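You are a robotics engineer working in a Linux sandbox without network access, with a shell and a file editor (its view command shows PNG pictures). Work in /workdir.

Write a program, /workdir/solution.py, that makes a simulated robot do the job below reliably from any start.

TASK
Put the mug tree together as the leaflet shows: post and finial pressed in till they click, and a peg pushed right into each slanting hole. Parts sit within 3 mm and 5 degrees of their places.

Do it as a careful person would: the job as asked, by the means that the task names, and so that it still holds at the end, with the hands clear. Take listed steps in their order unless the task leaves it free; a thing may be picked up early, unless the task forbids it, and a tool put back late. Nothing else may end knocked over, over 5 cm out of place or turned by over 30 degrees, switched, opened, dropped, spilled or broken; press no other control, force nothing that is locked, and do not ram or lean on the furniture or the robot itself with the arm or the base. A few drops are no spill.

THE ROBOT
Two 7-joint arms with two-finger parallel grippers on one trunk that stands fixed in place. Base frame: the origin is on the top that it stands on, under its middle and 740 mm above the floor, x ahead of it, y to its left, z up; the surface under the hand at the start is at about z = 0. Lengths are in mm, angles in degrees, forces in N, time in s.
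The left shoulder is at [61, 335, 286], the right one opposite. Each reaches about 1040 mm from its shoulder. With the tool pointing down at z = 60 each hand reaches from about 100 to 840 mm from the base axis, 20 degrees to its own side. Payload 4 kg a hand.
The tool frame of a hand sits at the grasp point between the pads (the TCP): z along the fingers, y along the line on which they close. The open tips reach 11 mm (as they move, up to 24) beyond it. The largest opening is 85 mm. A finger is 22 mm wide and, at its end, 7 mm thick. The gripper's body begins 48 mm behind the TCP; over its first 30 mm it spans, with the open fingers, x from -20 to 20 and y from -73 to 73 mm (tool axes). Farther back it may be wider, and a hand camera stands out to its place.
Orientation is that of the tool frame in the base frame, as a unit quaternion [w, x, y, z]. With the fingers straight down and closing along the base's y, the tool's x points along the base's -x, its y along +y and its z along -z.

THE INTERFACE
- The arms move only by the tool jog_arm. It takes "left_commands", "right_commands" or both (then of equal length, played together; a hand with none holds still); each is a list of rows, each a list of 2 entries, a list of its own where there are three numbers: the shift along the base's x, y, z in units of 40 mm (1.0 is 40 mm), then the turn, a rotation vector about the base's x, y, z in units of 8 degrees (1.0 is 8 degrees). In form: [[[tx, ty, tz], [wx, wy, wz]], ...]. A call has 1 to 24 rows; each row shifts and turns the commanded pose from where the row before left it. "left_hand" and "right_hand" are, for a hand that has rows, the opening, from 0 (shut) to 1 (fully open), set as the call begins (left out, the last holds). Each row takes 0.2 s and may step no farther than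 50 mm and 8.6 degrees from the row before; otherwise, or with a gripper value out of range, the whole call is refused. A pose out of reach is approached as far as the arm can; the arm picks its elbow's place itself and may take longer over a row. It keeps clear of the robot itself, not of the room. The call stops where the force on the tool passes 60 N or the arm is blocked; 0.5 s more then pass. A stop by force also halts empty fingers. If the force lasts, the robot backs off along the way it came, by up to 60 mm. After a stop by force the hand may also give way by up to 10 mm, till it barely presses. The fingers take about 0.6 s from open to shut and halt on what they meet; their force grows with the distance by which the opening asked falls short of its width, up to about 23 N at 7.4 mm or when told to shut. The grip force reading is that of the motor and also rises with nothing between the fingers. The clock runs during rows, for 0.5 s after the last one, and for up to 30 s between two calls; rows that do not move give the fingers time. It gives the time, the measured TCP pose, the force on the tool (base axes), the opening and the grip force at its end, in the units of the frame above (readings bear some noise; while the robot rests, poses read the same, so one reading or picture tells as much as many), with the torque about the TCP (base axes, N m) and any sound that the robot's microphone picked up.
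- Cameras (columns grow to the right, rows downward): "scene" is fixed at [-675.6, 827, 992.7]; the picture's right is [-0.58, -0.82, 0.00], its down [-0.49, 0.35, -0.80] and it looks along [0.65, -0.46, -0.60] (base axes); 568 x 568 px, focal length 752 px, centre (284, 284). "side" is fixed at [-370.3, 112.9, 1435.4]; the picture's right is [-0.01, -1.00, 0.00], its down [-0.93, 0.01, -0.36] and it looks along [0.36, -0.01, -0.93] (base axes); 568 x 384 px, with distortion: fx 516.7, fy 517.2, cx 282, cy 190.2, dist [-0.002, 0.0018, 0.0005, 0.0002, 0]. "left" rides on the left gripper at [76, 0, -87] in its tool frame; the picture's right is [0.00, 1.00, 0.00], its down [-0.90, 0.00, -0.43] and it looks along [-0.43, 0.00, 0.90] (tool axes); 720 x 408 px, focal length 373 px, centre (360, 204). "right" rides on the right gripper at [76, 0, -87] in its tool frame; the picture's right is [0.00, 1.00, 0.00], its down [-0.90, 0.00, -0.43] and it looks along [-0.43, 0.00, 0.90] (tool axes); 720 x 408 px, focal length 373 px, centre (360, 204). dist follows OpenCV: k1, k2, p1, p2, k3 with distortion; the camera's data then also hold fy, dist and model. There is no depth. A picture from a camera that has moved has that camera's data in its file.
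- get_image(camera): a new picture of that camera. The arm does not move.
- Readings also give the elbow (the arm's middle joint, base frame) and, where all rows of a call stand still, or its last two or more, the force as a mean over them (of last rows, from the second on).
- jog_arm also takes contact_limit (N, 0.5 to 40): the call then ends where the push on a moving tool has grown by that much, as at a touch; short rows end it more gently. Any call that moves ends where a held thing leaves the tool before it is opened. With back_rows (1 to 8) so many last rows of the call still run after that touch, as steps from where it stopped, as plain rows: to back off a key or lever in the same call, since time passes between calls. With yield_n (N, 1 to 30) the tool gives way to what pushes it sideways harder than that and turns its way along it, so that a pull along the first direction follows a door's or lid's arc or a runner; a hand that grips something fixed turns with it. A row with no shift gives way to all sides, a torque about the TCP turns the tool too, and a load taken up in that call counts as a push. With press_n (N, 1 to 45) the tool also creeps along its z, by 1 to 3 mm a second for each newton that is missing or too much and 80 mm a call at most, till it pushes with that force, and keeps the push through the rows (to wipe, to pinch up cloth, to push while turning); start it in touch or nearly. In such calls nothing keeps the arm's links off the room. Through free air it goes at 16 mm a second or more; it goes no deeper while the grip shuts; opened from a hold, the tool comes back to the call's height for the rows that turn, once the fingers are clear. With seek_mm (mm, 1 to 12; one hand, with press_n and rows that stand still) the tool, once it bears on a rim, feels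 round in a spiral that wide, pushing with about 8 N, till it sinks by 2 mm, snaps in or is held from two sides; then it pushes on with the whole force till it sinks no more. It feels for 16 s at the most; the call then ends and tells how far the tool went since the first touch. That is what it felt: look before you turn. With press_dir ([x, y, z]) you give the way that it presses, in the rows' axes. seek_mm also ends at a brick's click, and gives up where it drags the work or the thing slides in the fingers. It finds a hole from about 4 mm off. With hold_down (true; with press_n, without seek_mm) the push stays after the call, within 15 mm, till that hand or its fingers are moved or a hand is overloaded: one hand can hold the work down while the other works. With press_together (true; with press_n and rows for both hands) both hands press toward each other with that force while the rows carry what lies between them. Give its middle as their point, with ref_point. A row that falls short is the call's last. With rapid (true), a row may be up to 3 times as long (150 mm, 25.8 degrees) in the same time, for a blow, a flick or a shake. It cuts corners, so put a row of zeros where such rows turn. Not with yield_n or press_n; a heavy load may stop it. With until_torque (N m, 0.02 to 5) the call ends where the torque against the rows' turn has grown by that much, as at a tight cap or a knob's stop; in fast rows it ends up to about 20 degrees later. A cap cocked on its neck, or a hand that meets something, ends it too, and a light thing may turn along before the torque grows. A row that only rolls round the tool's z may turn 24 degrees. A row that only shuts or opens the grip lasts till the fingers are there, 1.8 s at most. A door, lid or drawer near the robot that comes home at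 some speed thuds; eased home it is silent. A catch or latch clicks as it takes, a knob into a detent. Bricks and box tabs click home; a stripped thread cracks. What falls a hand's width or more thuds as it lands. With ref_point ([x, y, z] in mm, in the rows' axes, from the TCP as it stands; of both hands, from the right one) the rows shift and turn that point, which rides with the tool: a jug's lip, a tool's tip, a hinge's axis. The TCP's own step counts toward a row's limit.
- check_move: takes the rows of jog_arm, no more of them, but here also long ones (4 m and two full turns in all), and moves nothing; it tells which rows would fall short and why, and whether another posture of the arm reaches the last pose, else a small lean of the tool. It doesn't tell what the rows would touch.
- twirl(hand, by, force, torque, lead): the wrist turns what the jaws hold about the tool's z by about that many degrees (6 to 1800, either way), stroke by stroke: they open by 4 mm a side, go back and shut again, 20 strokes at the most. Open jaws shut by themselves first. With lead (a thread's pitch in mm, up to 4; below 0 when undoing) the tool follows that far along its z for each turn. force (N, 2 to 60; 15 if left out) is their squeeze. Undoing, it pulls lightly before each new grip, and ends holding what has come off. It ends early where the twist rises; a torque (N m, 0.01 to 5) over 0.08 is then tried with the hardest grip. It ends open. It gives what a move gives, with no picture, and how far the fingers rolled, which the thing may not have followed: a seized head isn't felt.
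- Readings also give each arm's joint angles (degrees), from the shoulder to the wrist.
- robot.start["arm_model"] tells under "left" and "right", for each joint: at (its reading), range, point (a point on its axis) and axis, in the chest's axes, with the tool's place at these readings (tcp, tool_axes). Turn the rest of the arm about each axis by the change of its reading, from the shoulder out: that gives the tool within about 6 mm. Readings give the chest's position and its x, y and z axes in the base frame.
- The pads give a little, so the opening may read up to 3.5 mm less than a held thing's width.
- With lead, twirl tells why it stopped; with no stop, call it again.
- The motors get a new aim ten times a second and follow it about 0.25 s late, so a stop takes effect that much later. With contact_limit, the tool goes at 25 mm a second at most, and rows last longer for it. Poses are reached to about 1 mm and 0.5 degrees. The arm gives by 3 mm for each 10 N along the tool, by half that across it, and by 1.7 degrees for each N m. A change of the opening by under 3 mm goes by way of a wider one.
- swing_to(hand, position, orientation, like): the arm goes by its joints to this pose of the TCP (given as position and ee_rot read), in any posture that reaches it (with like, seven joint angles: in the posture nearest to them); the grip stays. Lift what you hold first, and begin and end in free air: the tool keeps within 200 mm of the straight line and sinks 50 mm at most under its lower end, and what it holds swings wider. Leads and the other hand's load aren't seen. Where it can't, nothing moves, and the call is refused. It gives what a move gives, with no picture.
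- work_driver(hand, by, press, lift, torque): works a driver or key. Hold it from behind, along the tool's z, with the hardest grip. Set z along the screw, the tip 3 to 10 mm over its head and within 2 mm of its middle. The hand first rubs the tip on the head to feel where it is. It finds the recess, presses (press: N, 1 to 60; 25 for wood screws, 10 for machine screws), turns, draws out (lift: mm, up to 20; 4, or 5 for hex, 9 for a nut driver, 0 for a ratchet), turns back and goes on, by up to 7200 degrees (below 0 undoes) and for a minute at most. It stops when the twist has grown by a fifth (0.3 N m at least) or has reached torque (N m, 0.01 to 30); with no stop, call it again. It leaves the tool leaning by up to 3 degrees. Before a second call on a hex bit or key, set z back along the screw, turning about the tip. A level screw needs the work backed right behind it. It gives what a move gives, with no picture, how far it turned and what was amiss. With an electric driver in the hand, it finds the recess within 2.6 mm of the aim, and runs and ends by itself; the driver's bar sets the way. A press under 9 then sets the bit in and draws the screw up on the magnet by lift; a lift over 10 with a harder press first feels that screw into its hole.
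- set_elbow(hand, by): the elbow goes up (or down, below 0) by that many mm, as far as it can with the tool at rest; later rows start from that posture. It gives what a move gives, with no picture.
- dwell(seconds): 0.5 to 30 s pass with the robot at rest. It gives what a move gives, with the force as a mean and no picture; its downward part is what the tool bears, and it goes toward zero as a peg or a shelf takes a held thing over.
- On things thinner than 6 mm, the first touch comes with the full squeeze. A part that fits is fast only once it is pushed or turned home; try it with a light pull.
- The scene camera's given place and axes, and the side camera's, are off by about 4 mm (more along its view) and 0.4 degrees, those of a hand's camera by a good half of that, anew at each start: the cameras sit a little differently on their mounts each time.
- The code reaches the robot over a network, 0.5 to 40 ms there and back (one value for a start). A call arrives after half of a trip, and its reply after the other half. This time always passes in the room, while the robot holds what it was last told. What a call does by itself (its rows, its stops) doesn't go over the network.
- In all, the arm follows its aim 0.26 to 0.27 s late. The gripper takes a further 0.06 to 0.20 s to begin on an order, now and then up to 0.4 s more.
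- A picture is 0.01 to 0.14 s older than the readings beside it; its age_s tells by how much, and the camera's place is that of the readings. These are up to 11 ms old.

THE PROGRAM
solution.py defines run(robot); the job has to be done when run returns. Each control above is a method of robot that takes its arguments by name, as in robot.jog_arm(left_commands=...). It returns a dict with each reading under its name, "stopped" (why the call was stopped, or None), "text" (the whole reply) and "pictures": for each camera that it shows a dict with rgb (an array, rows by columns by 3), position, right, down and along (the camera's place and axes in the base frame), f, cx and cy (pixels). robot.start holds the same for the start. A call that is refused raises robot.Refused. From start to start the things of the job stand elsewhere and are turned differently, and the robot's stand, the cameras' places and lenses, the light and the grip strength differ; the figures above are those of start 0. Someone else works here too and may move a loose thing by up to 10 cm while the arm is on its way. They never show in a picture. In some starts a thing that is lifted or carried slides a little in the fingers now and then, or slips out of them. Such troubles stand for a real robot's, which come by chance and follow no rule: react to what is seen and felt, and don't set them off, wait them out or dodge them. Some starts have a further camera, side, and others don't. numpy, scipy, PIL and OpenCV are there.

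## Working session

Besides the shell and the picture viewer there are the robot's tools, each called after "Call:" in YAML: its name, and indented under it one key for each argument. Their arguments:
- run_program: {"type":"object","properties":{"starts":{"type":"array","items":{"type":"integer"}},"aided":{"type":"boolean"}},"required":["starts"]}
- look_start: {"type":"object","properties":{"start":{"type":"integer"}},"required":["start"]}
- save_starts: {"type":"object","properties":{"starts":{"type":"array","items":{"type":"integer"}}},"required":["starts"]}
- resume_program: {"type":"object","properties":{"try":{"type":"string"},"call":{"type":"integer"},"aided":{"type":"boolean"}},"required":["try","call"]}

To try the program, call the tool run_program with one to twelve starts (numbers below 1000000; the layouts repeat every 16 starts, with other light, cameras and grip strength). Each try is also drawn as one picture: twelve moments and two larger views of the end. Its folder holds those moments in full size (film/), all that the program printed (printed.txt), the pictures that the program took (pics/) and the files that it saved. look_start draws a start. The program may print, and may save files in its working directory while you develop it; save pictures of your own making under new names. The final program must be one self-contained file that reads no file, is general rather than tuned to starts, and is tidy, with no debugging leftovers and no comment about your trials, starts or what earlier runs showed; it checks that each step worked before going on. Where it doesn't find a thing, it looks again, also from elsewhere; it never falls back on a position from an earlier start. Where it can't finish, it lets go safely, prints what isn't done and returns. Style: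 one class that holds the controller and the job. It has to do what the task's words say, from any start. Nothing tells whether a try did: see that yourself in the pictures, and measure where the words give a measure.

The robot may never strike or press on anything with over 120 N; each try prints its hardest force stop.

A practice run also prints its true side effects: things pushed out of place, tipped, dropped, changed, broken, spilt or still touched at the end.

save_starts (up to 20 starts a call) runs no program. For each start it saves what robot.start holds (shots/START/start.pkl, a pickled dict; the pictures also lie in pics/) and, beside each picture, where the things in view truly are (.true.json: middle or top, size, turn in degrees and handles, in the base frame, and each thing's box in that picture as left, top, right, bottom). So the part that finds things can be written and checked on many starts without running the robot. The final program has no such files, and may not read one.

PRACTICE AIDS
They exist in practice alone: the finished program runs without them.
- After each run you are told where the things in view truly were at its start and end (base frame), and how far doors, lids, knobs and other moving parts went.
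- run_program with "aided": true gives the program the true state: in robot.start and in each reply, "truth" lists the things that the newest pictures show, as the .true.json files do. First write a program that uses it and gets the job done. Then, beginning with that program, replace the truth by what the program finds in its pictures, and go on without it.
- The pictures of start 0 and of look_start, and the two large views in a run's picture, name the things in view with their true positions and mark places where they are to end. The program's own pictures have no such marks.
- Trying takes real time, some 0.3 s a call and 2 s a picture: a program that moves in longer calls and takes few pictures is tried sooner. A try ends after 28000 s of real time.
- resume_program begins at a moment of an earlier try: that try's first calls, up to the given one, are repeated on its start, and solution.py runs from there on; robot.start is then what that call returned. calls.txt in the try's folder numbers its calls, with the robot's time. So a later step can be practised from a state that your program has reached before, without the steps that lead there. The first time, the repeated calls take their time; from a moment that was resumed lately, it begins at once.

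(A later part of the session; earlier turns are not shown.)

View /workdir/v/sc0.png

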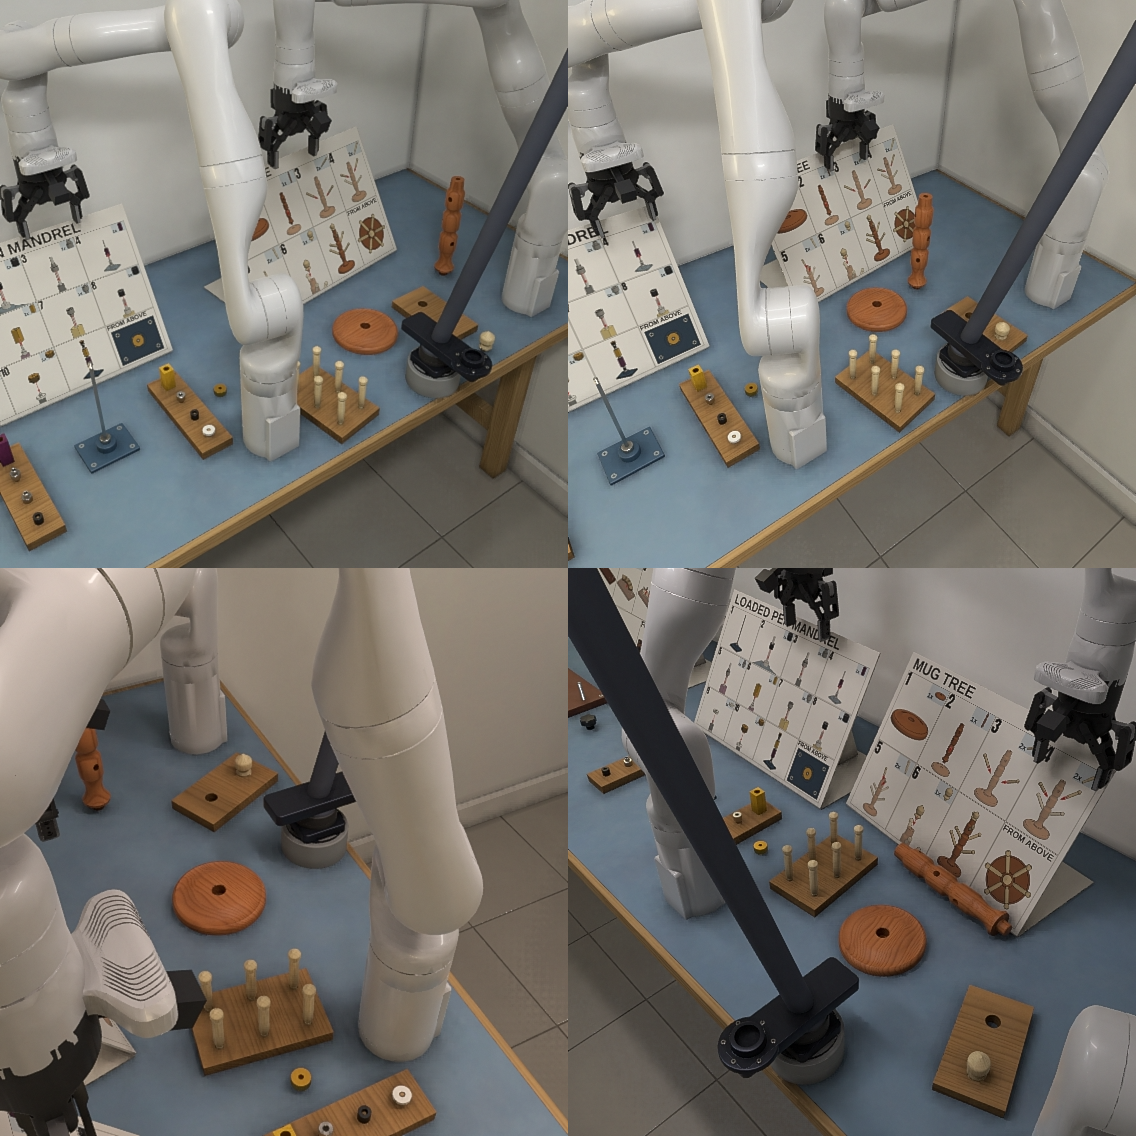

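View /workdir/v/sc1.png

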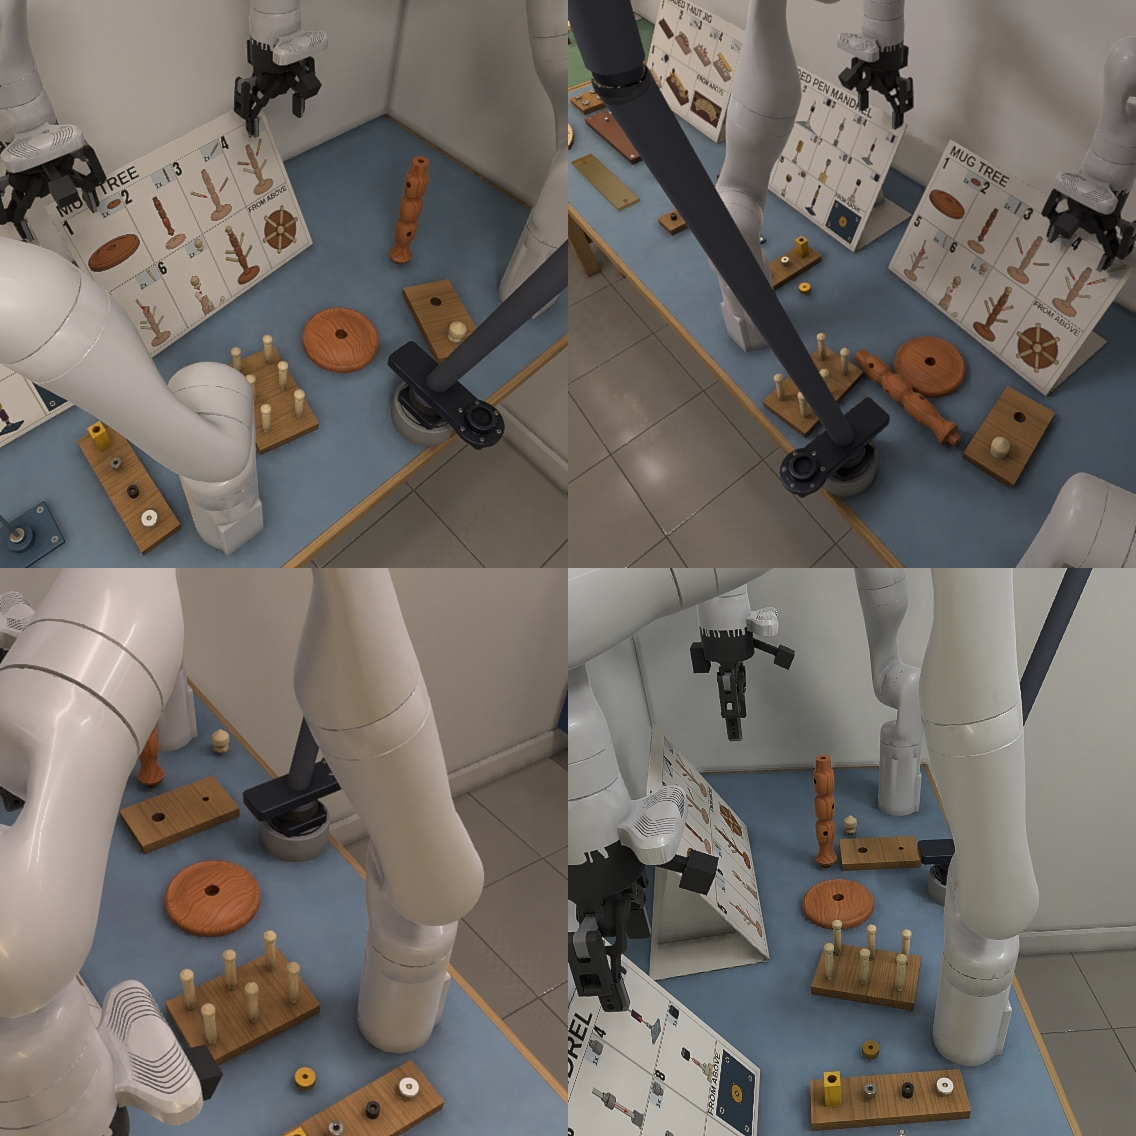

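View /workdir/v/sc2.png

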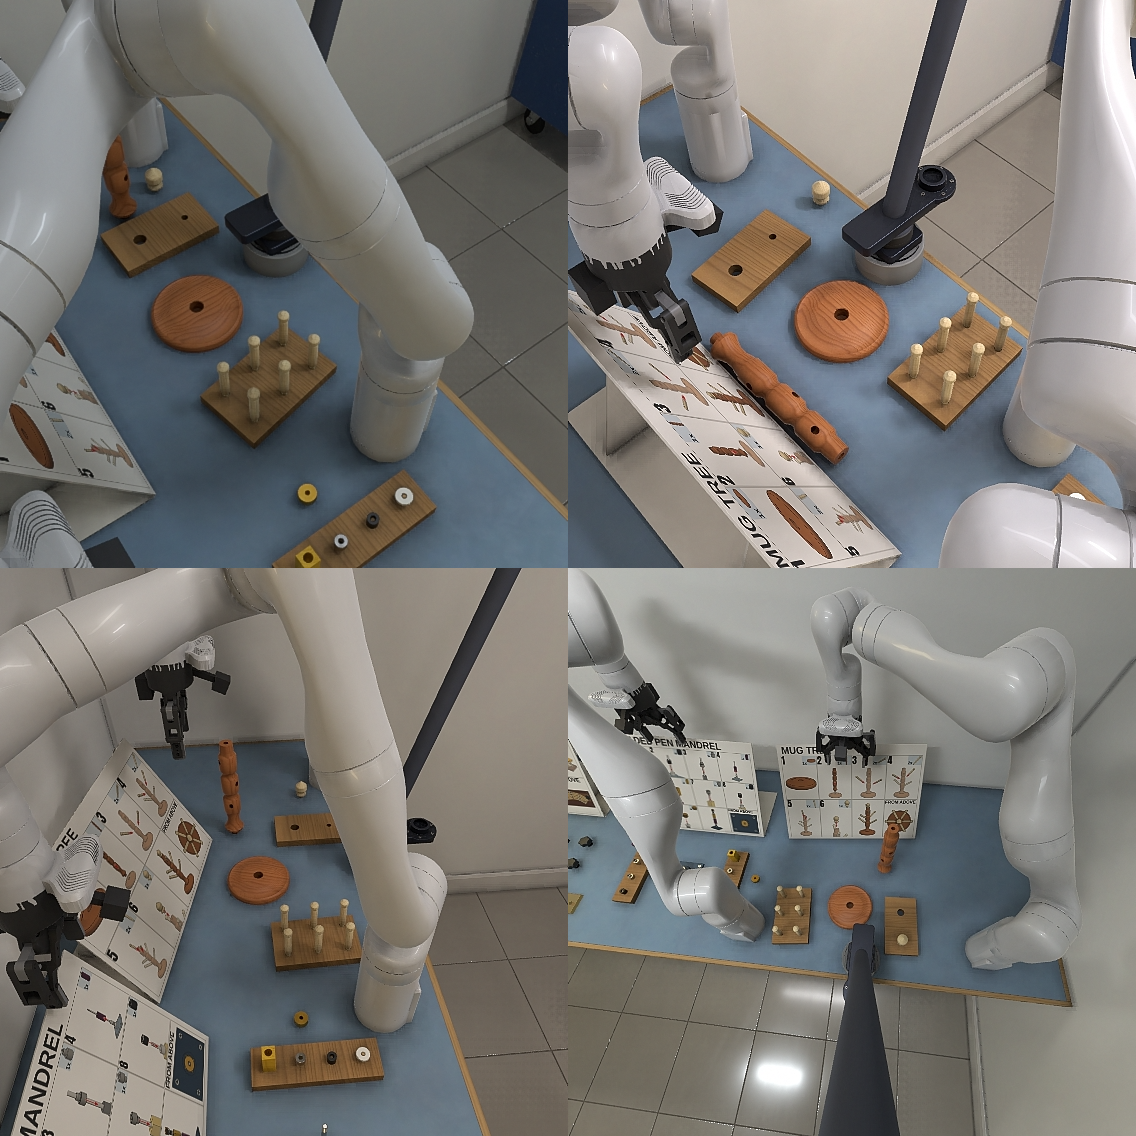

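View /workdir/v/sc3.png

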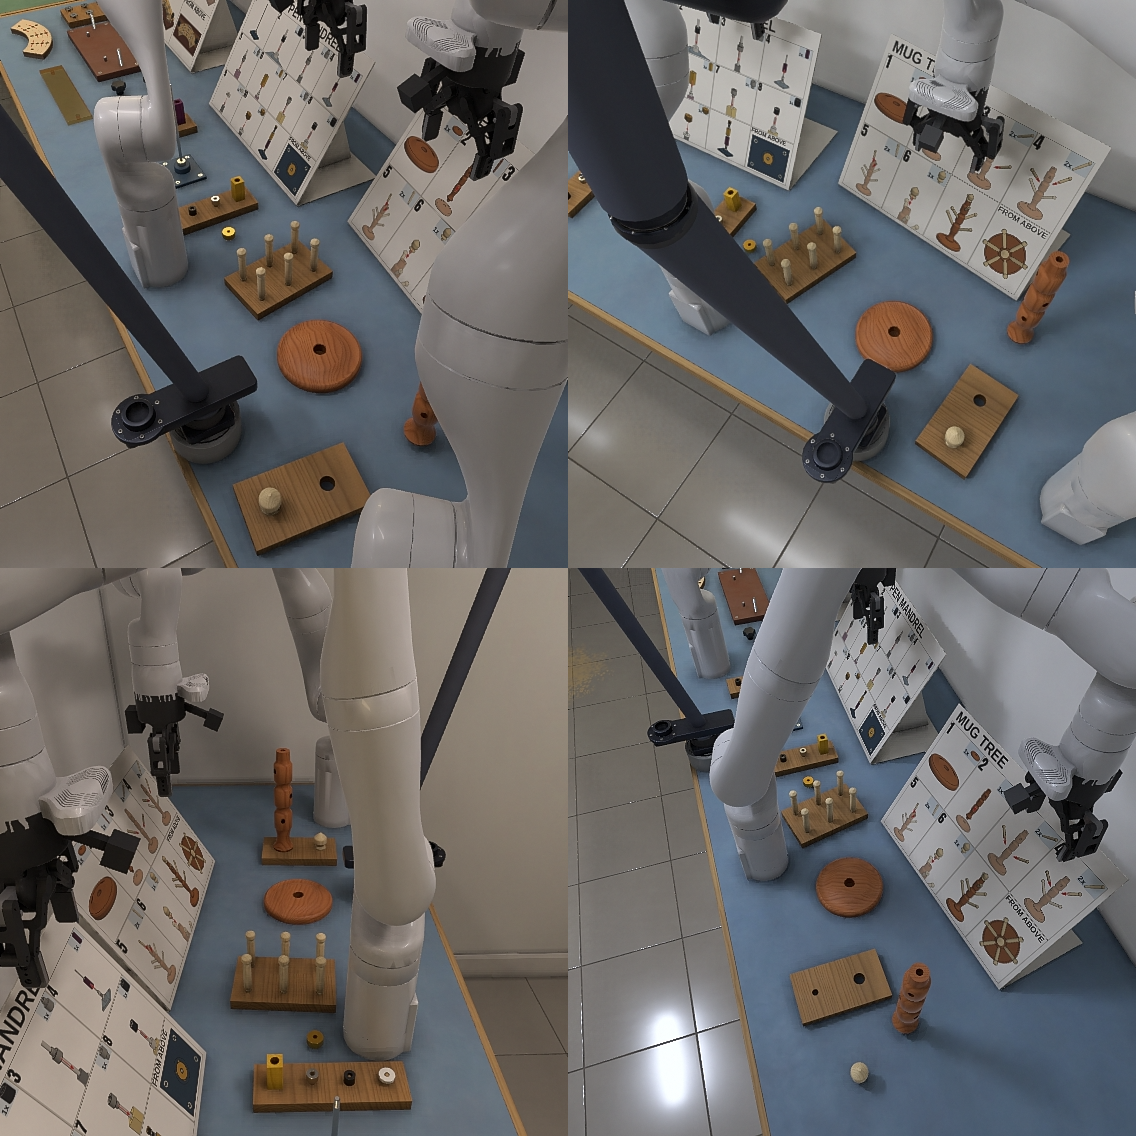

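```bash
cd /workdir; mkdir -p dev; cat > dev/base.py <<'E'
import numpy as np, time, pickle, json
from scipy.spatial.transform import Rotation as Rot
np.set_printoptions(precision=2, suppress=True, linewidth=200)
def unit(v):
    v=np.asarray(v,float); return v/np.linalg.norm(v)
def q2R(q): return Rot.from_quat([q[1],q[2],q[3],q[0]]).as_matrix()
def R2q(R):
    q=Rot.from_matrix(R).as_quat(); return [float(q[3]),float(q[0]),float(q[1]),float(q[2])]
def frame(z,x):
    z=unit(z); x=np.asarray(x,float); x=unit(x-z*(x@z)); return np.column_stack([x,np.cross(z,x),z])
def rot(ax,deg): return Rot.from_rotvec(unit(ax)*np.radians(deg)).as_matrix()
CAM=np.array([76,0,-87.]); CA=np.array([-0.43,0,0.9028]); 
class B:
    def __init__(s,robot):
        s.r=robot; s.last=robot.start; s.cmd={h:s.pose(h) for h in('left','right')}; s.n=0
    def pose(s,h): return np.array(s.last[h+'_position'],float), q2R(s.last[h+'_ee_rot'])
    def rows(s,h,p,R,step=45,turn=8):
        p0,R0=s.cmd[h]; d=np.asarray(p,float)-p0; w=np.degrees(Rot.from_matrix(R@R0.T).as_rotvec())
        n=max(1,int(np.ceil(max(np.linalg.norm(d)/step,np.linalg.norm(w)/turn))))
        return [[list(d/n/40),list(w/n/8)] for _ in range(n)]
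    def move(s,h,p,R=None,step=45,turn=8,**k):
        if R is None: R=s.cmd[h][1]
        rows=s.rows(h,p,R,step,turn)
        for i in range(0,len(rows),24):
            s.last=s.r.jog_arm(**{h+'_commands':rows[i:i+24]},**k)
            if s.last['stopped']: break
        s.cmd[h]=(np.array(p,float),R)
        pp,RR=s.pose(h)
        e=np.linalg.norm(pp-p); a=np.degrees(Rot.from_matrix(RR@R.T).magnitude())
        print('move',h,np.array(p),'err',pp-p,round(a,2),'F',s.last[h+'_force'],s.last['stopped'],'t',s.last['time_s'],s.last[h+'_joint angles'])
        if s.last['stopped'] or e>5 or a>3: s.cmd[h]=(pp,RR); print(s.last['text'])
        return s.last
    def grip(s,h,o,n=1):
        s.last=s.r.jog_arm(**{h+'_commands':[[[0,0,0],[0,0,0]]]*n,h+'_hand':o}); print('grip',h,o,s.last[h+'_opening'],s.last[h+'_grasp_force'],s.last['time_s']); return s.last
    def pic(s,c):
        r=s.r.get_image(camera=c); s.n+=1
        if s.n==1: print({k:v for k,v in r.items() if k not in('pictures','truth')}, list(r['pictures']))
        return r['pictures'][c]
    def thing(s,name):
        return [t for t in s.r.start['truth'] if t['name']==name]
E
cat dev/base.py > solution.py; cat >> solution.py <<'E'
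def run(robot):
    b=B(robot); print([k for k in robot.start]); print(robot.start.get('truth'))
    print([a for a in dir(robot) if not a.startswith('_')])
    D=frame([0,0,-1],[-1,0,0])
    t=time.time()
    r=b.move('right',[330,-20,380],D); print(time.time()-t, list(r), list(r['pictures'])); print(r['text'])
    t=time.time(); b.pic('right'); print(time.time()-t)
    b.move('right',[230,-20,330],D); b.pic('right')
    b.move('right',[230,-20,250],rot([0,1,0],-25)@D); b.pic('right')
    b.move('right',[200,20,150],D); b.pic('right')
    b.move('right',[200,20,330],D)
    b.move('right',[232,-262,330],D); b.pic('right')
    b.move('right',[232,-262,270],D); b.pic('right')
    b.move('right',[232,-262,330],D)
    # side views of the post
    R=frame([0.0,-0.7,-0.7],[0,0,1])
    b.move('right',[232,-120,330],R); b.pic('right')
    b.move('right',[232,-190,200],R); b.pic('right')
    b.move('right',[232,-190,120],R); b.pic('right')
    b.pic('scene')
    b.move('right',[232,-120,330],R)
E
```

```text
(no output)
```

Call:
run_program:
  starts: [0]
  aided: true

```text
start 0: the program ran to its end; ended at 19 s after 22 calls; force stops 0; side effects: none; picture: runs/002_start0/film.png
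truly, at the start (base frame, mm): mug tree foot middle [175.0, 17.0, 11.0], turned 95.0 degrees; maple peg middle [3.0, 221.0, 45.0], turned -81.0 degrees; maple peg middle [11.0, 167.0, 45.0], turned -81.0 degrees; maple peg middle [57.0, 229.0, 45.0], turned -81.0 degrees; maple peg middle [65.0, 176.0, 45.0], turned -81.0 degrees; maple peg middle [111.0, 238.0, 45.0], turned -81.0 degrees; maple peg middle [120.0, 184.0, 45.0], turned -81.0 degrees; mug tree post middle [232.0, -262.0, 120.0], turned 161.0 degrees; maple finial middle [0.0, -144.0, 24.0], turned -46.0 degrees; leaflet middle [447.0, 570.0, 133.0], turned -90.0 degrees; leaflet middle [427.0, -17.0, 133.0], turned -83.0 degrees; yellow pen blank middle [255.0, 420.0, 40.0], turned -90.0 degrees; end bushing middle [207.0, 420.0, 27.0], turned -90.0 degrees; purple pen blank middle [255.0, 720.0, 44.0], turned -90.0 degrees; right peg board middle [183.0, 420.0, 20.0], turned -90.0 degrees; black spacer middle [159.0, 420.0, 25.0], turned -90.0 degrees
truly, at the end (base frame, mm): mug tree foot middle [175.0, 17.0, 11.0], turned 95.0 degrees; maple peg middle [3.0, 221.0, 45.0], turned -81.0 degrees; maple peg middle [11.0, 167.0, 45.0], turned -81.0 degrees; maple peg middle [57.0, 229.0, 45.0], turned -81.0 degrees; maple peg middle [65.0, 176.0, 45.0], turned -81.0 degrees; maple peg middle [111.0, 238.0, 45.0], turned -81.0 degrees; maple peg middle [120.0, 184.0, 45.0], turned -81.0 degrees; mug tree post middle [232.0, -262.0, 120.0], turned 161.0 degrees; maple finial middle [0.0, -144.0, 24.0], turned -46.0 degrees; leaflet middle [447.0, 570.0, 133.0], turned -90.0 degrees; leaflet middle [427.0, -17.0, 133.0], turned -83.0 degrees; post board middle [128.0, -130.0, 9.0], turned -90.0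 degrees; yellow pen blank middle [255.0, 420.0, 40.0], turned -90.0 degrees; end bushing middle [207.0, 420.0, 27.0], turned -90.0 degrees; purple pen blank middle [255.0, 720.0, 44.0], turned -90.0 degrees; right peg board middle [183.0, 420.0, 20.0], turned -90.0 degrees
les', 'left_elbow', 'right_position', 'right_ee_rot', 'right_force', 'right_wrist_torque', 'right_opening', 'right_grasp_force', 'right_joint angles', 'right_elbow', "right joints allow a turn about the tool's z of", 'chest position', 'chest axes', 'truth', 'pictures'] []
time_s: 1.2
left_position: [478.3, 505.2, 283.4]
left_ee_rot: [0.0, 0.0, 1.0, 0.0]
left_force: [0.1, -0.5, 0.2]
left_wrist_torque: [0.0, 0.01, -0.01]
left_opening: 85.4
left_grasp_force: 0.1
left_joint angles: [10.2, 25.9, 50.8, 86.1, -20.3, 77.7, -137.9]
left_elbow: [247.3, 304.3, 660.2]
right_position: [328.9, -20.4, 380.1]
right_ee_rot: [0.0, 0.001, 1.0, 0.003]
right_force: [-0.1, 0.5, 0.0]
right_wrist_torque: [0.01, 0.0, 0.02]
right_opening: 85.2
right_grasp_force: 0.1
right_joint angles: [50.0, 13.0, 1.8, 78.2, -0.5, 88.6, 131.6]
right_elbow: [123.7, -259.0, 695.3]
right joints allow a turn about the tool's z of: [320.0, -50.0]
chest position: [-0.0, 0.1, 285.8]
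chest axes: [[1.0, 0.0, 0.0], [0.0, 1.0, 0.0], [0.0, 0.0, 1.0]]
{'stopped': None, 'text': 'taken', 'taken': ''} ['right']
1.2754559516906738
move right [230 -20 330] err [-0.7  0.6  0. ] 0.11 F [0.1, 0.4, -0.1] None t 2.4 [57.5, 6.3, -4.3, 95.5, 0.6, 78.0, 118.1]
move right [230 -20 250] err [-0.5  0.5 -0.5] 0.29 F [-0.4, 0.4, 0.3] None t 3.7 [77.5, 7.0, -5.4, 116.4, 30.5, 57.3, 80.4]
move right [200  20 150] err [-0.2  1.  -0.6] 0.28 F [-0.6, 0.5, 0.0] None t 5.1 [61.1, 21.7, -9.3, 112.7, 5.0, 46.0, 106.6]
move right [200  20 330] err [-1.  -0.1 -0.2] 0.23 F [0.3, 1.1, -0.8] None t 6.5 [59.5, 9.6, -10.3, 91.9, 1.7, 78.5, 110.0]
move right [ 232 -262  330] err [-0.6 -0.2 -0.3] 0.0 F [0.0, 0.0, -0.5] None t 9.2 [44.8, -18.8, 15.2, 116.7, 4.9, 81.6, 148.9]
move right [ 232 -262  270] err [-1.  -0.8  0.2] 0.0 F [-0.4, 0.2, 0.6] None t 10.9 [44.6, -16.5, 16.8, 126.5, 5.0, 69.5, 149.7]
move right [ 232 -262  330] err [-0.4  0.1  1.1] 0.2 F [0.4, 0.1, 0.1] None t 11.9 [44.9, -19.0, 15.2, 116.5, 4.9, 81.8, 148.7]
move right [ 232 -120  330] err [ 0.3 -2.9 -1. ] 1.96 F [0.0, -0.4, -0.7] None t 15.3 [34.0, 33.8, -54.9, 87.8, 25.7, 117.4, 175.3]
move right [ 232 -190  200] err [-0.6 -3.8 -1.9] 1.97 F [-0.2, 0.1, -0.1] None t 16.6 [26.5, 40.2, -55.8, 111.6, 32.0, 95.0, 166.6]
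move right [ 232 -190  120] err [ 0.3 -3.7 -1.7] 1.94 F [-0.7, -0.2, -0.4] None t 17.6 [30.3, 50.1, -50.7, 115.1, 38.8, 85.8, 159.8]
move right [ 232 -120  330] err [-0.8 -3.8 -0.8] 2.0 F [-0.7, -0.8, -0.4] None t 19.2 [33.5, 33.6, -55.6, 88.1, 25.6, 117.3, 175.0]
```

```bash
cd /workdir; ls -R runs/002_start0 | head -80; head -c 5000 runs/002_start0/printed.txt | cut -c1-900; cat runs/002_start0/calls.txt | cut -c1-200
```

```text
runs/002_start0:
calls.txt
film
film.png
pics
printed.txt
solution.py

runs/002_start0/film:
00_0s.png
01_0s.png
02_5s.png
03_5s.png
04_11s.png
05_11s.png
06_17s.png
07_17s.png
08_18s.png
09_18s.png
10_19s.png
11_19s.png

runs/002_start0/pics:
000_left.json
000_left.png
000_right.json
000_right.png
000_scene.json
000_scene.png
000_side.json
000_side.png
002_right.json
002_right.png
004_right.json
004_right.png
006_right.json
006_right.png
009_right.json
009_right.png
012_right.json
012_right.png
015_right.json
015_right.png
018_right.json
018_right.png
021_right.json
021_right.png
023_right.json
023_right.png
024_scene.json
024_scene.png
['stopped', 'text', 'time_s', 'left_position', 'left_ee_rot', 'left_force', 'left_wrist_torque', 'left_opening', 'left_grasp_force', 'left_joint angles', 'left_elbow', 'right_position', 'right_ee_rot', 'right_force', 'right_wrist_torque', 'right_opening', 'right_grasp_force', 'right_joint angles', 'right_elbow', 'chest position', 'chest axes', 'truth', 'pictures', 'arm_model']
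[{'name': 'mug tree foot', 'centre': [175.0, 17.0, 11.0], 'size': [132.0, 132.0, 22.0], 'yaw': 95.0, 'tilt': 0, 'foot_top_z': [0.0, 22.0]}, {'name': 'maple peg', 'centre': [3.0, 221.0, 45.0], 'size': [16.0, 16.0, 89.0], 'yaw': -81.0, 'tilt': 0, 'foot_top_z': [0.0, 89.0]}, {'name': 'maple peg', 'centre': [11.0, 167.0, 45.0], 'size': [16.0, 16.0, 89.0], 'yaw': -81.0, 'tilt': 0, 'foot_top_z': [0.0, 89.0]}, {'name': 'maple peg', 'centre': [57.0, 229.0, 45.0], 'size': [16.0, 16.0, 89.0], 'yaw': -81.0, 'tilt': 0, 'foot_top_z': [0.0, 89.0]}, {'name': 'maple peg', 'centre': [65.0, 176.0, 45.0], 'size': [16.0, 16.0, 89.0], 'yaw': -81.0, 'tilt': 0, 'foot_top_z': [0.0, 89.0]}, {'name': 'maple peg', 'centre': [111.0, 238.0, 45.0], 'size': [16.0, 16.0, 89.0], 'yaw': -81.0, 'tilt': 0, 'foot_top_z': [0.0, 89.0]}, {'name': 'maple peg', 'centre': [120.0, 184.0, 45.0], 'size': [16.0, 16.0, 89.0], 'yaw': -
['Refused', 'start']
move right [330 -20 380] err [-1.1 -0.4  0.1] 0.36 F [-0.1, 0.5, 0.0] None t 1.2 [50.0, 13.0, 1.8, 78.2, -0.5, 88.6, 131.6]
1.417726993560791 ['stopped', 'text', 'time_s', 'left_position', 'left_ee_rot', 'left_force', 'left_wrist_torque', 'left_opening', 'left_grasp_force', 'left_joint angles', 'left_elbow', 'right_position', 'right_ee_rot', 'right_force', 'right_wrist_torque', 'right_opening', 'right_grasp_force', 'right_joint angles', 'right_elbow', "right joints allow a turn about the tool's z of", 'chest position', 'chest axes', 'truth', 'pictures'] []
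time_s: 1.2
left_position: [478.3, 505.2, 283.4]
left_ee_rot: [0.0, 0.0, 1.0, 0.0]
left_force: [0.1, -0.5, 0.2]
left_wrist_torque: [0.0, 0.01, -0.01]
left_opening: 85.4
left_grasp_force: 0.1
left_joint angles: [10.2, 25.9, 50.8, 86.1, -20.3, 77.7, -137.9]
left_elbow: [247.3, 304.3, 660.2]
right_position: [328.9, -20.4, 380.1]
right_ee_rot: [0.0, 0.001, 1.0, 0.003]
right_force: [-0.1, 0.5, 0.0]
right_wrist_torque: [0.01, 0.0, 0.02]
right_opening: 85.2
right_grasp_force: 0.1
right_joint angles: [50.0, 13.0, 1.8, 78.2, -0.5, 88.6, 131.6]
right_elbow: [123.7, -259.0, 695.3]
right joints allow a turn about the tool's z of: [320.0, -50.0]
chest position: [-0.0, 0.1, 285.8]
chest axes: [[1.0, 0.0, 0.0], [0.0, 1.0, 0.0], [0.0, 0.0, 1.0]]
{'stopped': None, 'text': 'taken', 'taken': ''} ['right']
1.2754559516906738
move right [230 -20 330] err [-0.7  0.6  0. ] 0.11 F [0.1, 0.4, -0.1] None t 2.4 [57.5, 6.3, -4.3, 95.5, 0.6, 78.0, 118.1]
move right [230 -20 250] err [-0.5  0.5 -0.5] 0.29 F [-0.4, 0.4, 0.3] None t 3.7 [77.5, 7.0, -5.4, 116.4, 30.5, 57.3, 80.4]
move right [200  20 150] err [-0.2  1.  -0.6] 0.28 F [-0.6, 0.5, 0.0] None t 5.1 [61.1, 21.7, -9.3, 112.7, 5.0, 46.0, 106.6]
move right [200  20 330] err [-1.  -0.1 -0.2] 0.23 F [0.3, 1.1, -0.8] None t 6.5 [59.5, 9.6, -10.3, 91.9, 1.7, 78.5, 110.0]
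move right [ 232 -262  330] err [-0.6 -0.2 -0.3] 0.0 F [0.0, 0.0, -0.5] None t 9.2 [44.8, -18.8, 15.2, 116.7, 4.9, 81.6, 148.9]
move right [ 232 -262  270] err [-1.  -0.8  0.2] 0.0 F [-0.4, 0.2, 0.6] None t 10.9 [44.6, -16.5, 16.8, 126.5, 5.0, 69.5, 149.7]
move right [ 232 -262  330] err [-0.4  0.1  1.1] 0.2 F [0.4, 0.1, 0.1] None t 11.9 [44.9, -19.0, 15.2, 116.5, 4.9, 81.8, 148.7]
move right [ 232 -120  330] err [ 0.3 -2.9 -1. ] 1.96 F [0.0, -0.4, -0.7] None t 15.3 [34.0, 33.8, -54.9, 87.8, 25.7, 117.4, 175.3
1 1.2 s jog_arm
2 1.2 s get_image
3 2.4 s jog_arm
4 2.4 s get_image
5 3.7 s jog_arm
6 3.8 s get_image
7 5.1 s jog_arm
8 5.1 s get_image
9 6.5 s jog_arm
10 9.2 s jog_arm
11 9.2 s get_image
12 10.9 s jog_arm
13 10.9 s get_image
14 11.9 s jog_arm
15 15.3 s jog_arm
16 15.3 s get_image
17 16.6 s jog_arm
18 16.7 s get_image
19 17.6 s jog_arm
20 17.6 s get_image
21 17.6 s get_image
22 19.2 s jog_arm
```

View /workdir/runs/002_start0/film.png

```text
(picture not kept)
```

```bash
cd /workdir; cat > dev/mont.py <<'E'
import sys
from PIL import Image, ImageDraw
def mont(files,out,cols=2,scale=1.0,crop=None,rot=0):
    ims=[]
    for f in files:
        im=Image.open(f).convert('RGB') if isinstance(f,str) else Image.fromarray(f)
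        if crop: im=im.crop(crop)
        if rot: im=im.rotate(rot,expand=True)
        if scale!=1: im=im.resize((int(im.width*scale),int(im.height*scale)),Image.LANCZOS)
        if isinstance(f,str): ImageDraw.Draw(im).text((3,3),f.split('/')[-1],fill=(255,255,0))
        ims.append(im)
    w=max(i.width for i in ims);h=max(i.height for i in ims)
    M=Image.new('RGB',(w*cols,h*((len(ims)+cols-1)//cols)))
    for k,i in enumerate(ims): M.paste(i,(w*(k%cols),h*(k//cols)))
    M.save(out)
if __name__=='__main__':
    import argparse
    a=argparse.ArgumentParser(); a.add_argument('f',nargs='+'); a.add_argument('-o',default='v/m.png'); a.add_argument('-c',type=int,default=2); a.add_argument('-s',type=float,default=1); a.add_argument('--crop'); a.add_argument('-r',type=int,default=0)
    a=a.parse_args(); mont(a.f,a.o,a.c,a.s,tuple(map(int,a.crop.split(','))) if a.crop else None,a.r)
E
P=runs/002_start0/pics; python3 dev/mont.py $P/004_right.png $P/006_right.png $P/009_right.png $P/015_right.png $P/021_right.png $P/023_right.png
```

```text
(no output)
```

View /workdir/v/m.png

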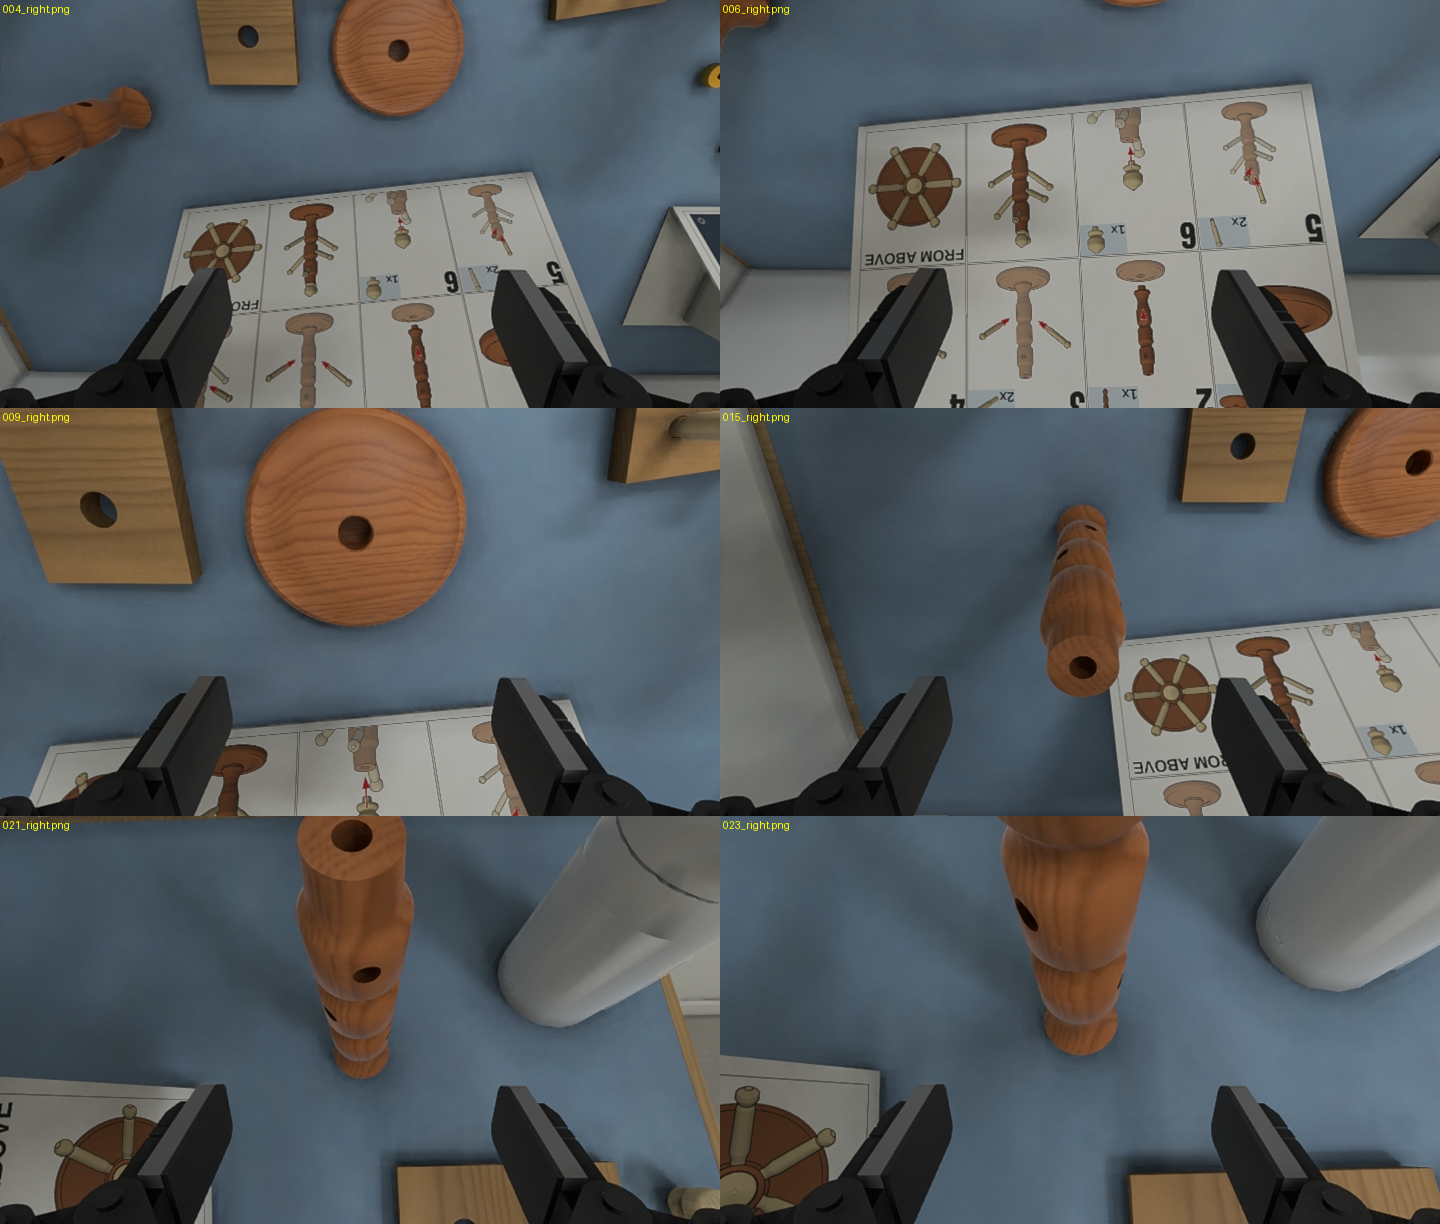

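```bash
cd /workdir; cat >> dev/base.py <<'E'
CR=np.column_stack([[0,1,0],[-0.9028,0,-0.43],[-0.43,0,0.9028]])  # camera axes in tool
def campose(c,along,up):
    """tool pose for camera at c looking along, picture-up = up"""
    a=unit(along); u=np.asarray(up,float); d=-unit(u-a*(u@a)); Rc=np.column_stack([np.cross(d,a),d,a])
    R=Rc@CR.T; R=Rot.from_matrix(R).as_matrix()
    return np.asarray(c,float)-R@CAM,R
E
cat dev/base.py > solution.py; cat >> solution.py <<'E'
def run(robot):
    b=B(robot)
    D=frame([0,0,-1],[-1,0,0])
    b.move('right',[330,20,330],D)
    b.move('right',[250,20,330],D)
    for y in (66,6,126):
        b.move('right',*campose([255,y,200],[0,0,-1],[-1,0,0])) if 0 else None
    b.move('right',*campose([240,66,330],[0,0,-1],[1,0,0]) if 0 else ([220,66,250],D)); b.pic('right')
    for y in (66,126,6):
        b.move('right',[270,y,130],D); b.pic('right')
    b.move('right',[200,20,200],D)
    b.move('right',[135,35,100],D); b.pic('right')
    b.move('right',[135,35,200],D)
    # finial close
    b.move('right',[120,-150,200],D); b.pic('right')
    b.move('right',[40,-150,130],D); b.pic('right')
    b.move('right',[120,-150,200],D)
    b.move('left',[400,400,350],D)
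    b.move('left',[200,200,300],D); b.pic('left')
    b.move('left',[130,170,140],D); b.pic('left')
    R=rot([0,0,1],-90)@D
    b.move('left',[130,170,200],R); b.pic('left')
    b.move('left',[124,168,130],R); b.pic('left')
    b.move('left',[124,168,70],R); b.pic('left')
    b.grip('left',0); b.pic('left')
    b.move('left',[124,168,170],R,step=15); b.pic('left')
    b.move('left',[200,100,200],R);
    b.move('right',*campose([200,-40,190],[0,1,0],[0,0,1])); b.pic('right')
    b.move('left',[200,60,200],R); b.pic('right')
E
```

```text
(no output)
```

Call:
run_program:
  starts: [9]
  aided: true

```text
start 9: the program ran to its end; ended at 36 s after 39 calls; force stops 0; side effects: none; picture: runs/003_start9/film.png
truly, at the start (base frame, mm): mug tree foot middle [128.0, 35.0, 11.0], turned -91.0 degrees; maple peg middle [12.0, 218.0, 45.0], turned -86.0 degrees; maple peg middle [14.0, 164.0, 45.0], turned -92.0 degrees; maple peg middle [67.0, 220.0, 45.0], turned -83.0 degrees; maple peg middle [69.0, 166.0, 45.0], turned -94.0 degrees; maple peg middle [122.0, 222.0, 45.0], turned -102.0 degrees; maple peg middle [124.0, 168.0, 45.0], turned -89.0 degrees; mug tree post middle [274.0, 66.0, 21.0], turned 2.0 degrees; maple finial middle [-1.0, -151.0, 24.0], turned 111.0 degrees; leaflet middle [391.0, 107.0, 133.0], turned -90.0 degrees; leaflet middle [447.0, 570.0, 133.0], turned -90.0 degrees; right peg board middle [183.0, 420.0, 20.0], turned -90.0 degrees; post board middle [151.0, -132.0, 9.0], turned -82.0 degrees; knurled mandrel nut middle [198.0, 345.0, 8.0], turned -90.0 degrees; purple pen blank middle [255.0, 720.0, 44.0], turned -90.0 degrees; nylon washer middle [111.0, 420.0, 29.0], turned -90.0 degrees
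truly, at the end (base frame, mm): mug tree foot middle [128.0, 35.0, 11.0], turned -91.0 degrees; maple peg middle [12.0, 218.0, 45.0], turned -86.0 degrees; maple peg middle [14.0, 164.0, 45.0], turned -92.0 degrees; maple peg middle [67.0, 220.0, 45.0], turned -83.0 degrees; maple peg middle [69.0, 166.0, 45.0], turned -94.0 degrees; maple peg middle [122.0, 222.0, 45.0], turned -102.0 degrees; maple peg middle [124.0, 168.0, 45.0], turned -89.0 degrees; mug tree post middle [274.0, 66.0, 21.0], turned 2.0 degrees; maple finial middle [-1.0, -151.0, 24.0], turned 111.0 degrees; post board middle [151.0, -132.0, 9.0], turned -82.0 degrees; leaflet middle [391.0, 107.0, 133.0], turned -90.0 degrees; dowel board middle [68.0, 193.0, 9.0], turned -88.0 degrees; knurled mandrel nut middle [198.0, 345.0, 8.0], turned -90.0 degrees; yellow pen blank middle [255.0, 420.0, 40.0], turned -90.0 degrees; end bushing middle [207.0, 420.0, 27.0], turned -90.0 degrees; black spacer middle [159.0, 420.0, 25.0], turned -90.0 degrees
ist_torque: [-0.04, 0.01, -0.03]
left_opening: 85.5
left_grasp_force: 0.0
left_joint angles: [-38.9, -16.8, -87.9, 145.1, -27.6, 39.0, -116.9]
left_elbow: [-45.0, 257.6, 690.1]
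left hand out of reach, approached as far as the arm can: row 1 (row 1: joint 4 at its end (1 is at the shoulder); short by 30.0 mm and 0.0 degrees)
right_position: [119.2, -150.4, 199.6]
right_ee_rot: [0.0, 0.0, 1.0, 0.0]
right_force: [-0.1, -1.2, -0.1]
right_wrist_torque: [0.01, 0.02, 0.02]
right_opening: 85.2
right_grasp_force: 0.1
right_joint angles: [57.6, -7.9, -11.9, 135.6, -2.0, 52.1, 111.9]
right_elbow: [31.8, -381.8, 702.4]
left joints allow a turn about the tool's z of: [320.0, -100.0]
chest position: [-0.0, -0.2, 285.9]
chest axes: [[1.0, 0.0, 0.0], [0.0, 1.0, 0.0], [0.0, 0.0, 1.0]]
grip left 0 0.0 17.1 27.6
move left [124 168 170] err [-0.3 -0.1 -1.1] 0.44 F [0.4, 0.9, -0.8] None t 28.8 [-17.9, -19.9, -64.3, 140.6, -23.2, 50.6, -119.4]
move left [200 100 200] err [-1.1  0.7  0.9] 0.48 F [0.6, -0.6, 0.1] None t 30.0 [-54.3, -16.8, -95.3, 123.8, -19.9, 56.4, -119.5]
move right [200.    71.23 158.8 ] err [ -41.8  -117.13   18.8 ] 72.79 F [0.4, 0.3, -0.2] stopped in row 10 (right hand): the arm was blocked (upper arm on something outside); the commanded pose is now the measured one t 35.0 [-28.7, 48.8, -64.8, 142.7, -41.7, 21.1, 164.8]
time_s: 35.0
left_position: [198.6, 100.8, 200.8]
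left_ee_rot: [0.001, 0.71, 0.705, 0.002]
left_force: [-0.6, -0.1, -0.3]
left_wrist_torque: [0.02, 0.02, 0.0]
left_opening: 0.0
left_grasp_force: 16.6
left_joint angles: [-53.8, -16.6, -94.9, 124.0, -19.8, 56.1, -119.6]
left_elbow: [-23.8, 234.0, 685.7]
right_position: [158.2, -45.9, 177.6]
right_ee_rot: [-0.338, 0.211, 0.853, 0.336]
right_force: [0.4, 0.3, -0.2]
right_wrist_torque: [-0.01, -0.01, -0.01]
right_opening: 85.2
right_grasp_force: 0.0
right_joint angles: [-28.7, 48.8, -64.8, 142.7, -41.7, 21.1, 164.8]
right_elbow: [329.9, -487.5, 564.9]
right joints allow a turn about the tool's z of: [360.0, -140.0]
the right upper arm leant on something, up to 37 N
chest position: [-0.0, -0.2, 285.9]
chest axes: [[1.0, 0.0, 0.0001], [0.0, 1.0, -0.0002], [-0.0001, 0.0002, 1.0]]
hardest press of base, trunk or arm so far: 34 N
stops so far: 1
stopped in row 10 (right hand): the arm was blocked (upper arm on something outside); the commanded pose is now the measured one
move left [200  60 200] err [-0.9  2.5  2.6] 0.62 F [0.3, 0.7, -1.1] None t 35.8 [-59.0, -22.0, -100.6, 118.8, -24.8, 59.5, -118.8]
```

```bash
cd /workdir; grep -E '^(move|grip)' runs/003_start9/printed.txt | cut -c1-190; P=runs/003_start9/pics; ls $P/*.png; python3 dev/mont.py $(ls $P/*.png | sed -n 5,12p)
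```

```text
move right [330  20 330] err [ 0.2 -1.5 -0.5] 0.16 F [-0.2, -0.2, 0.0] None t 1.2 [49.1, 18.1, -4.3, 80.6, 1.4, 81.3, 126.7]
move right [250  20 330] err [ 0.1 -1.8  0.2] 0.23 F [-0.5, -0.7, -0.1] None t 2.2 [55.0, 12.2, -8.0, 88.5, 1.9, 79.3, 116.8]
move right [220  66 250] err [0.1 0.  0. ] 0.23 F [-0.1, -0.7, -0.7] None t 3.3 [62.3, 19.6, -7.6, 93.6, 2.8, 67.1, 109.4]
move right [270  66 130] err [1.9 0.  0.2] 0.11 F [-0.3, 0.7, -0.7] None t 4.5 [56.6, 31.0, -7.4, 100.7, 4.9, 48.7, 113.8]
move right [270 126 130] err [ 0.1 -1.1  0. ] 0.11 F [0.5, 0.5, 0.4] None t 5.5 [61.5, 36.5, -5.7, 90.0, 4.3, 53.9, 111.3]
move right [270   6 130] err [-2.9 -1.   0.2] 0.36 F [0.3, 1.1, 0.5] None t 6.7 [52.1, 25.2, -8.0, 111.5, 4.8, 43.3, 117.2]
move right [200  20 200] err [-1.  -0.1  0.4] 0.11 F [-0.6, -0.4, -0.6] None t 8.0 [60.9, 16.7, -9.2, 108.3, 3.3, 55.1, 108.4]
move right [135  35 100] err [ 0.3 -1.3 -1.1] 0.16 F [-1.2, -0.5, -0.2] None t 9.2 [72.1, 26.9, -8.1, 117.3, 6.4, 36.3, 95.5]
move right [135  35 200] err [-0.6 -0.4  2.6] 0.26 F [-0.5, -1.0, -0.2] None t 10.3 [69.1, 16.1, -11.5, 108.9, 3.8, 55.2, 97.6]
move right [ 120 -150  200] err [0.5 1.  1.6] 0.16 F [1.0, -0.7, 0.4] None t 12.0 [59.7, -8.0, -9.8, 135.3, -1.8, 52.4, 111.6]
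move right [  40 -150  130] err [0.9 1.7 1.1] 0.16 F [-0.4, 0.3, 0.4] None t 13.4 [70.5, 3.1, -26.2, 144.9, 2.8, 32.4, 81.0]
move right [ 120 -150  200] err [-1.2  0.3 -0.4] 0.32 F [0.4, -0.5, -0.6] None t 14.7 [57.5, -7.9, -11.7, 135.6, -2.4, 52.0, 112.2]
move left [400 400 350] err [-1.3 -1.1  0. ] 0.28 F [-0.4, 0.0, 0.6] None t 15.8 [15.0, 4.3, 29.2, 94.5, -2.0, 81.5, -165.5]
move left [200 200 300] err [ 0.4  1.5 -0.3] 0.16 F [-0.6, -0.7, 0.2] None t 19.5 [-52.4, -37.9, -44.6, 119.6, -25.5, 89.4, -165.2]
move left [130 170 140] err [-0.7  0.  -1.6] 0.23 F [-0.2, -0.1, 0.5] None t 20.9 [-51.1, -51.6, -61.4, 144.5, -45.7, 73.2, -161.1]
move left [130 170 200] err [-1.5 -0.9  0.2] 0.32 F [0.2, -1.2, -0.8] None t 23.9 [-20.3, -28.2, -55.0, 136.5, -26.0, 63.0, -108.7]
move left [124 168 130] err [-0.6 -2.6  1.6] 0.3 F [-0.1, 0.9, -0.5] None t 25.2 [-38.3, -18.3, -86.0, 144.9, -29.0, 40.4, -114.7]
move left [124 168  70] err [-0.7 -2.6 60.5] 0.23 F [0.6, 0.1, -0.1] None t 26.0 [-38.9, -16.8, -87.9, 145.1, -27.6, 39.0, -116.9]
grip left 0 0.0 17.1 27.6
move left [124 168 170] err [-0.3 -0.1 -1.1] 0.44 F [0.4, 0.9, -0.8] None t 28.8 [-17.9, -19.9, -64.3, 140.6, -23.2, 50.6, -119.4]
move left [200 100 200] err [-1.1  0.7  0.9] 0.48 F [0.6, -0.6, 0.1] None t 30.0 [-54.3, -16.8, -95.3, 123.8, -19.9, 56.4, -119.5]
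move right [200.    71.23 158.8 ] err [ -41.8  -117.13   18.8 ] 72.79 F [0.4, 0.3, -0.2] stopped in row 10 (right hand): the arm was blocked (upper arm on something outside); the commanded p
move left [200  60 200] err [-0.9  2.5  2.6] 0.62 F [0.3, 0.7, -1.1] None t 35.8 [-59.0, -22.0, -100.6, 118.8, -24.8, 59.5, -118.8]
runs/003_start9/pics/000_left.png
runs/003_start9/pics/000_right.png
runs/003_start9/pics/000_scene.png
runs/003_start9/pics/000_side.png
runs/003_start9/pics/004_right.png
runs/003_start9/pics/006_right.png
runs/003_start9/pics/009_right.png
runs/003_start9/pics/011_right.png
runs/003_start9/pics/014_right.png
runs/003_start9/pics/018_right.png
runs/003_start9/pics/020_right.png
runs/003_start9/pics/025_left.png
runs/003_start9/pics/027_left.png
runs/003_start9/pics/029_left.png
runs/003_start9/pics/032_left.png
runs/003_start9/pics/034_left.png
runs/003_start9/pics/036_left.png
runs/003_start9/pics/038_left.png
runs/003_start9/pics/042_right.png
runs/003_start9/pics/044_right.png
```

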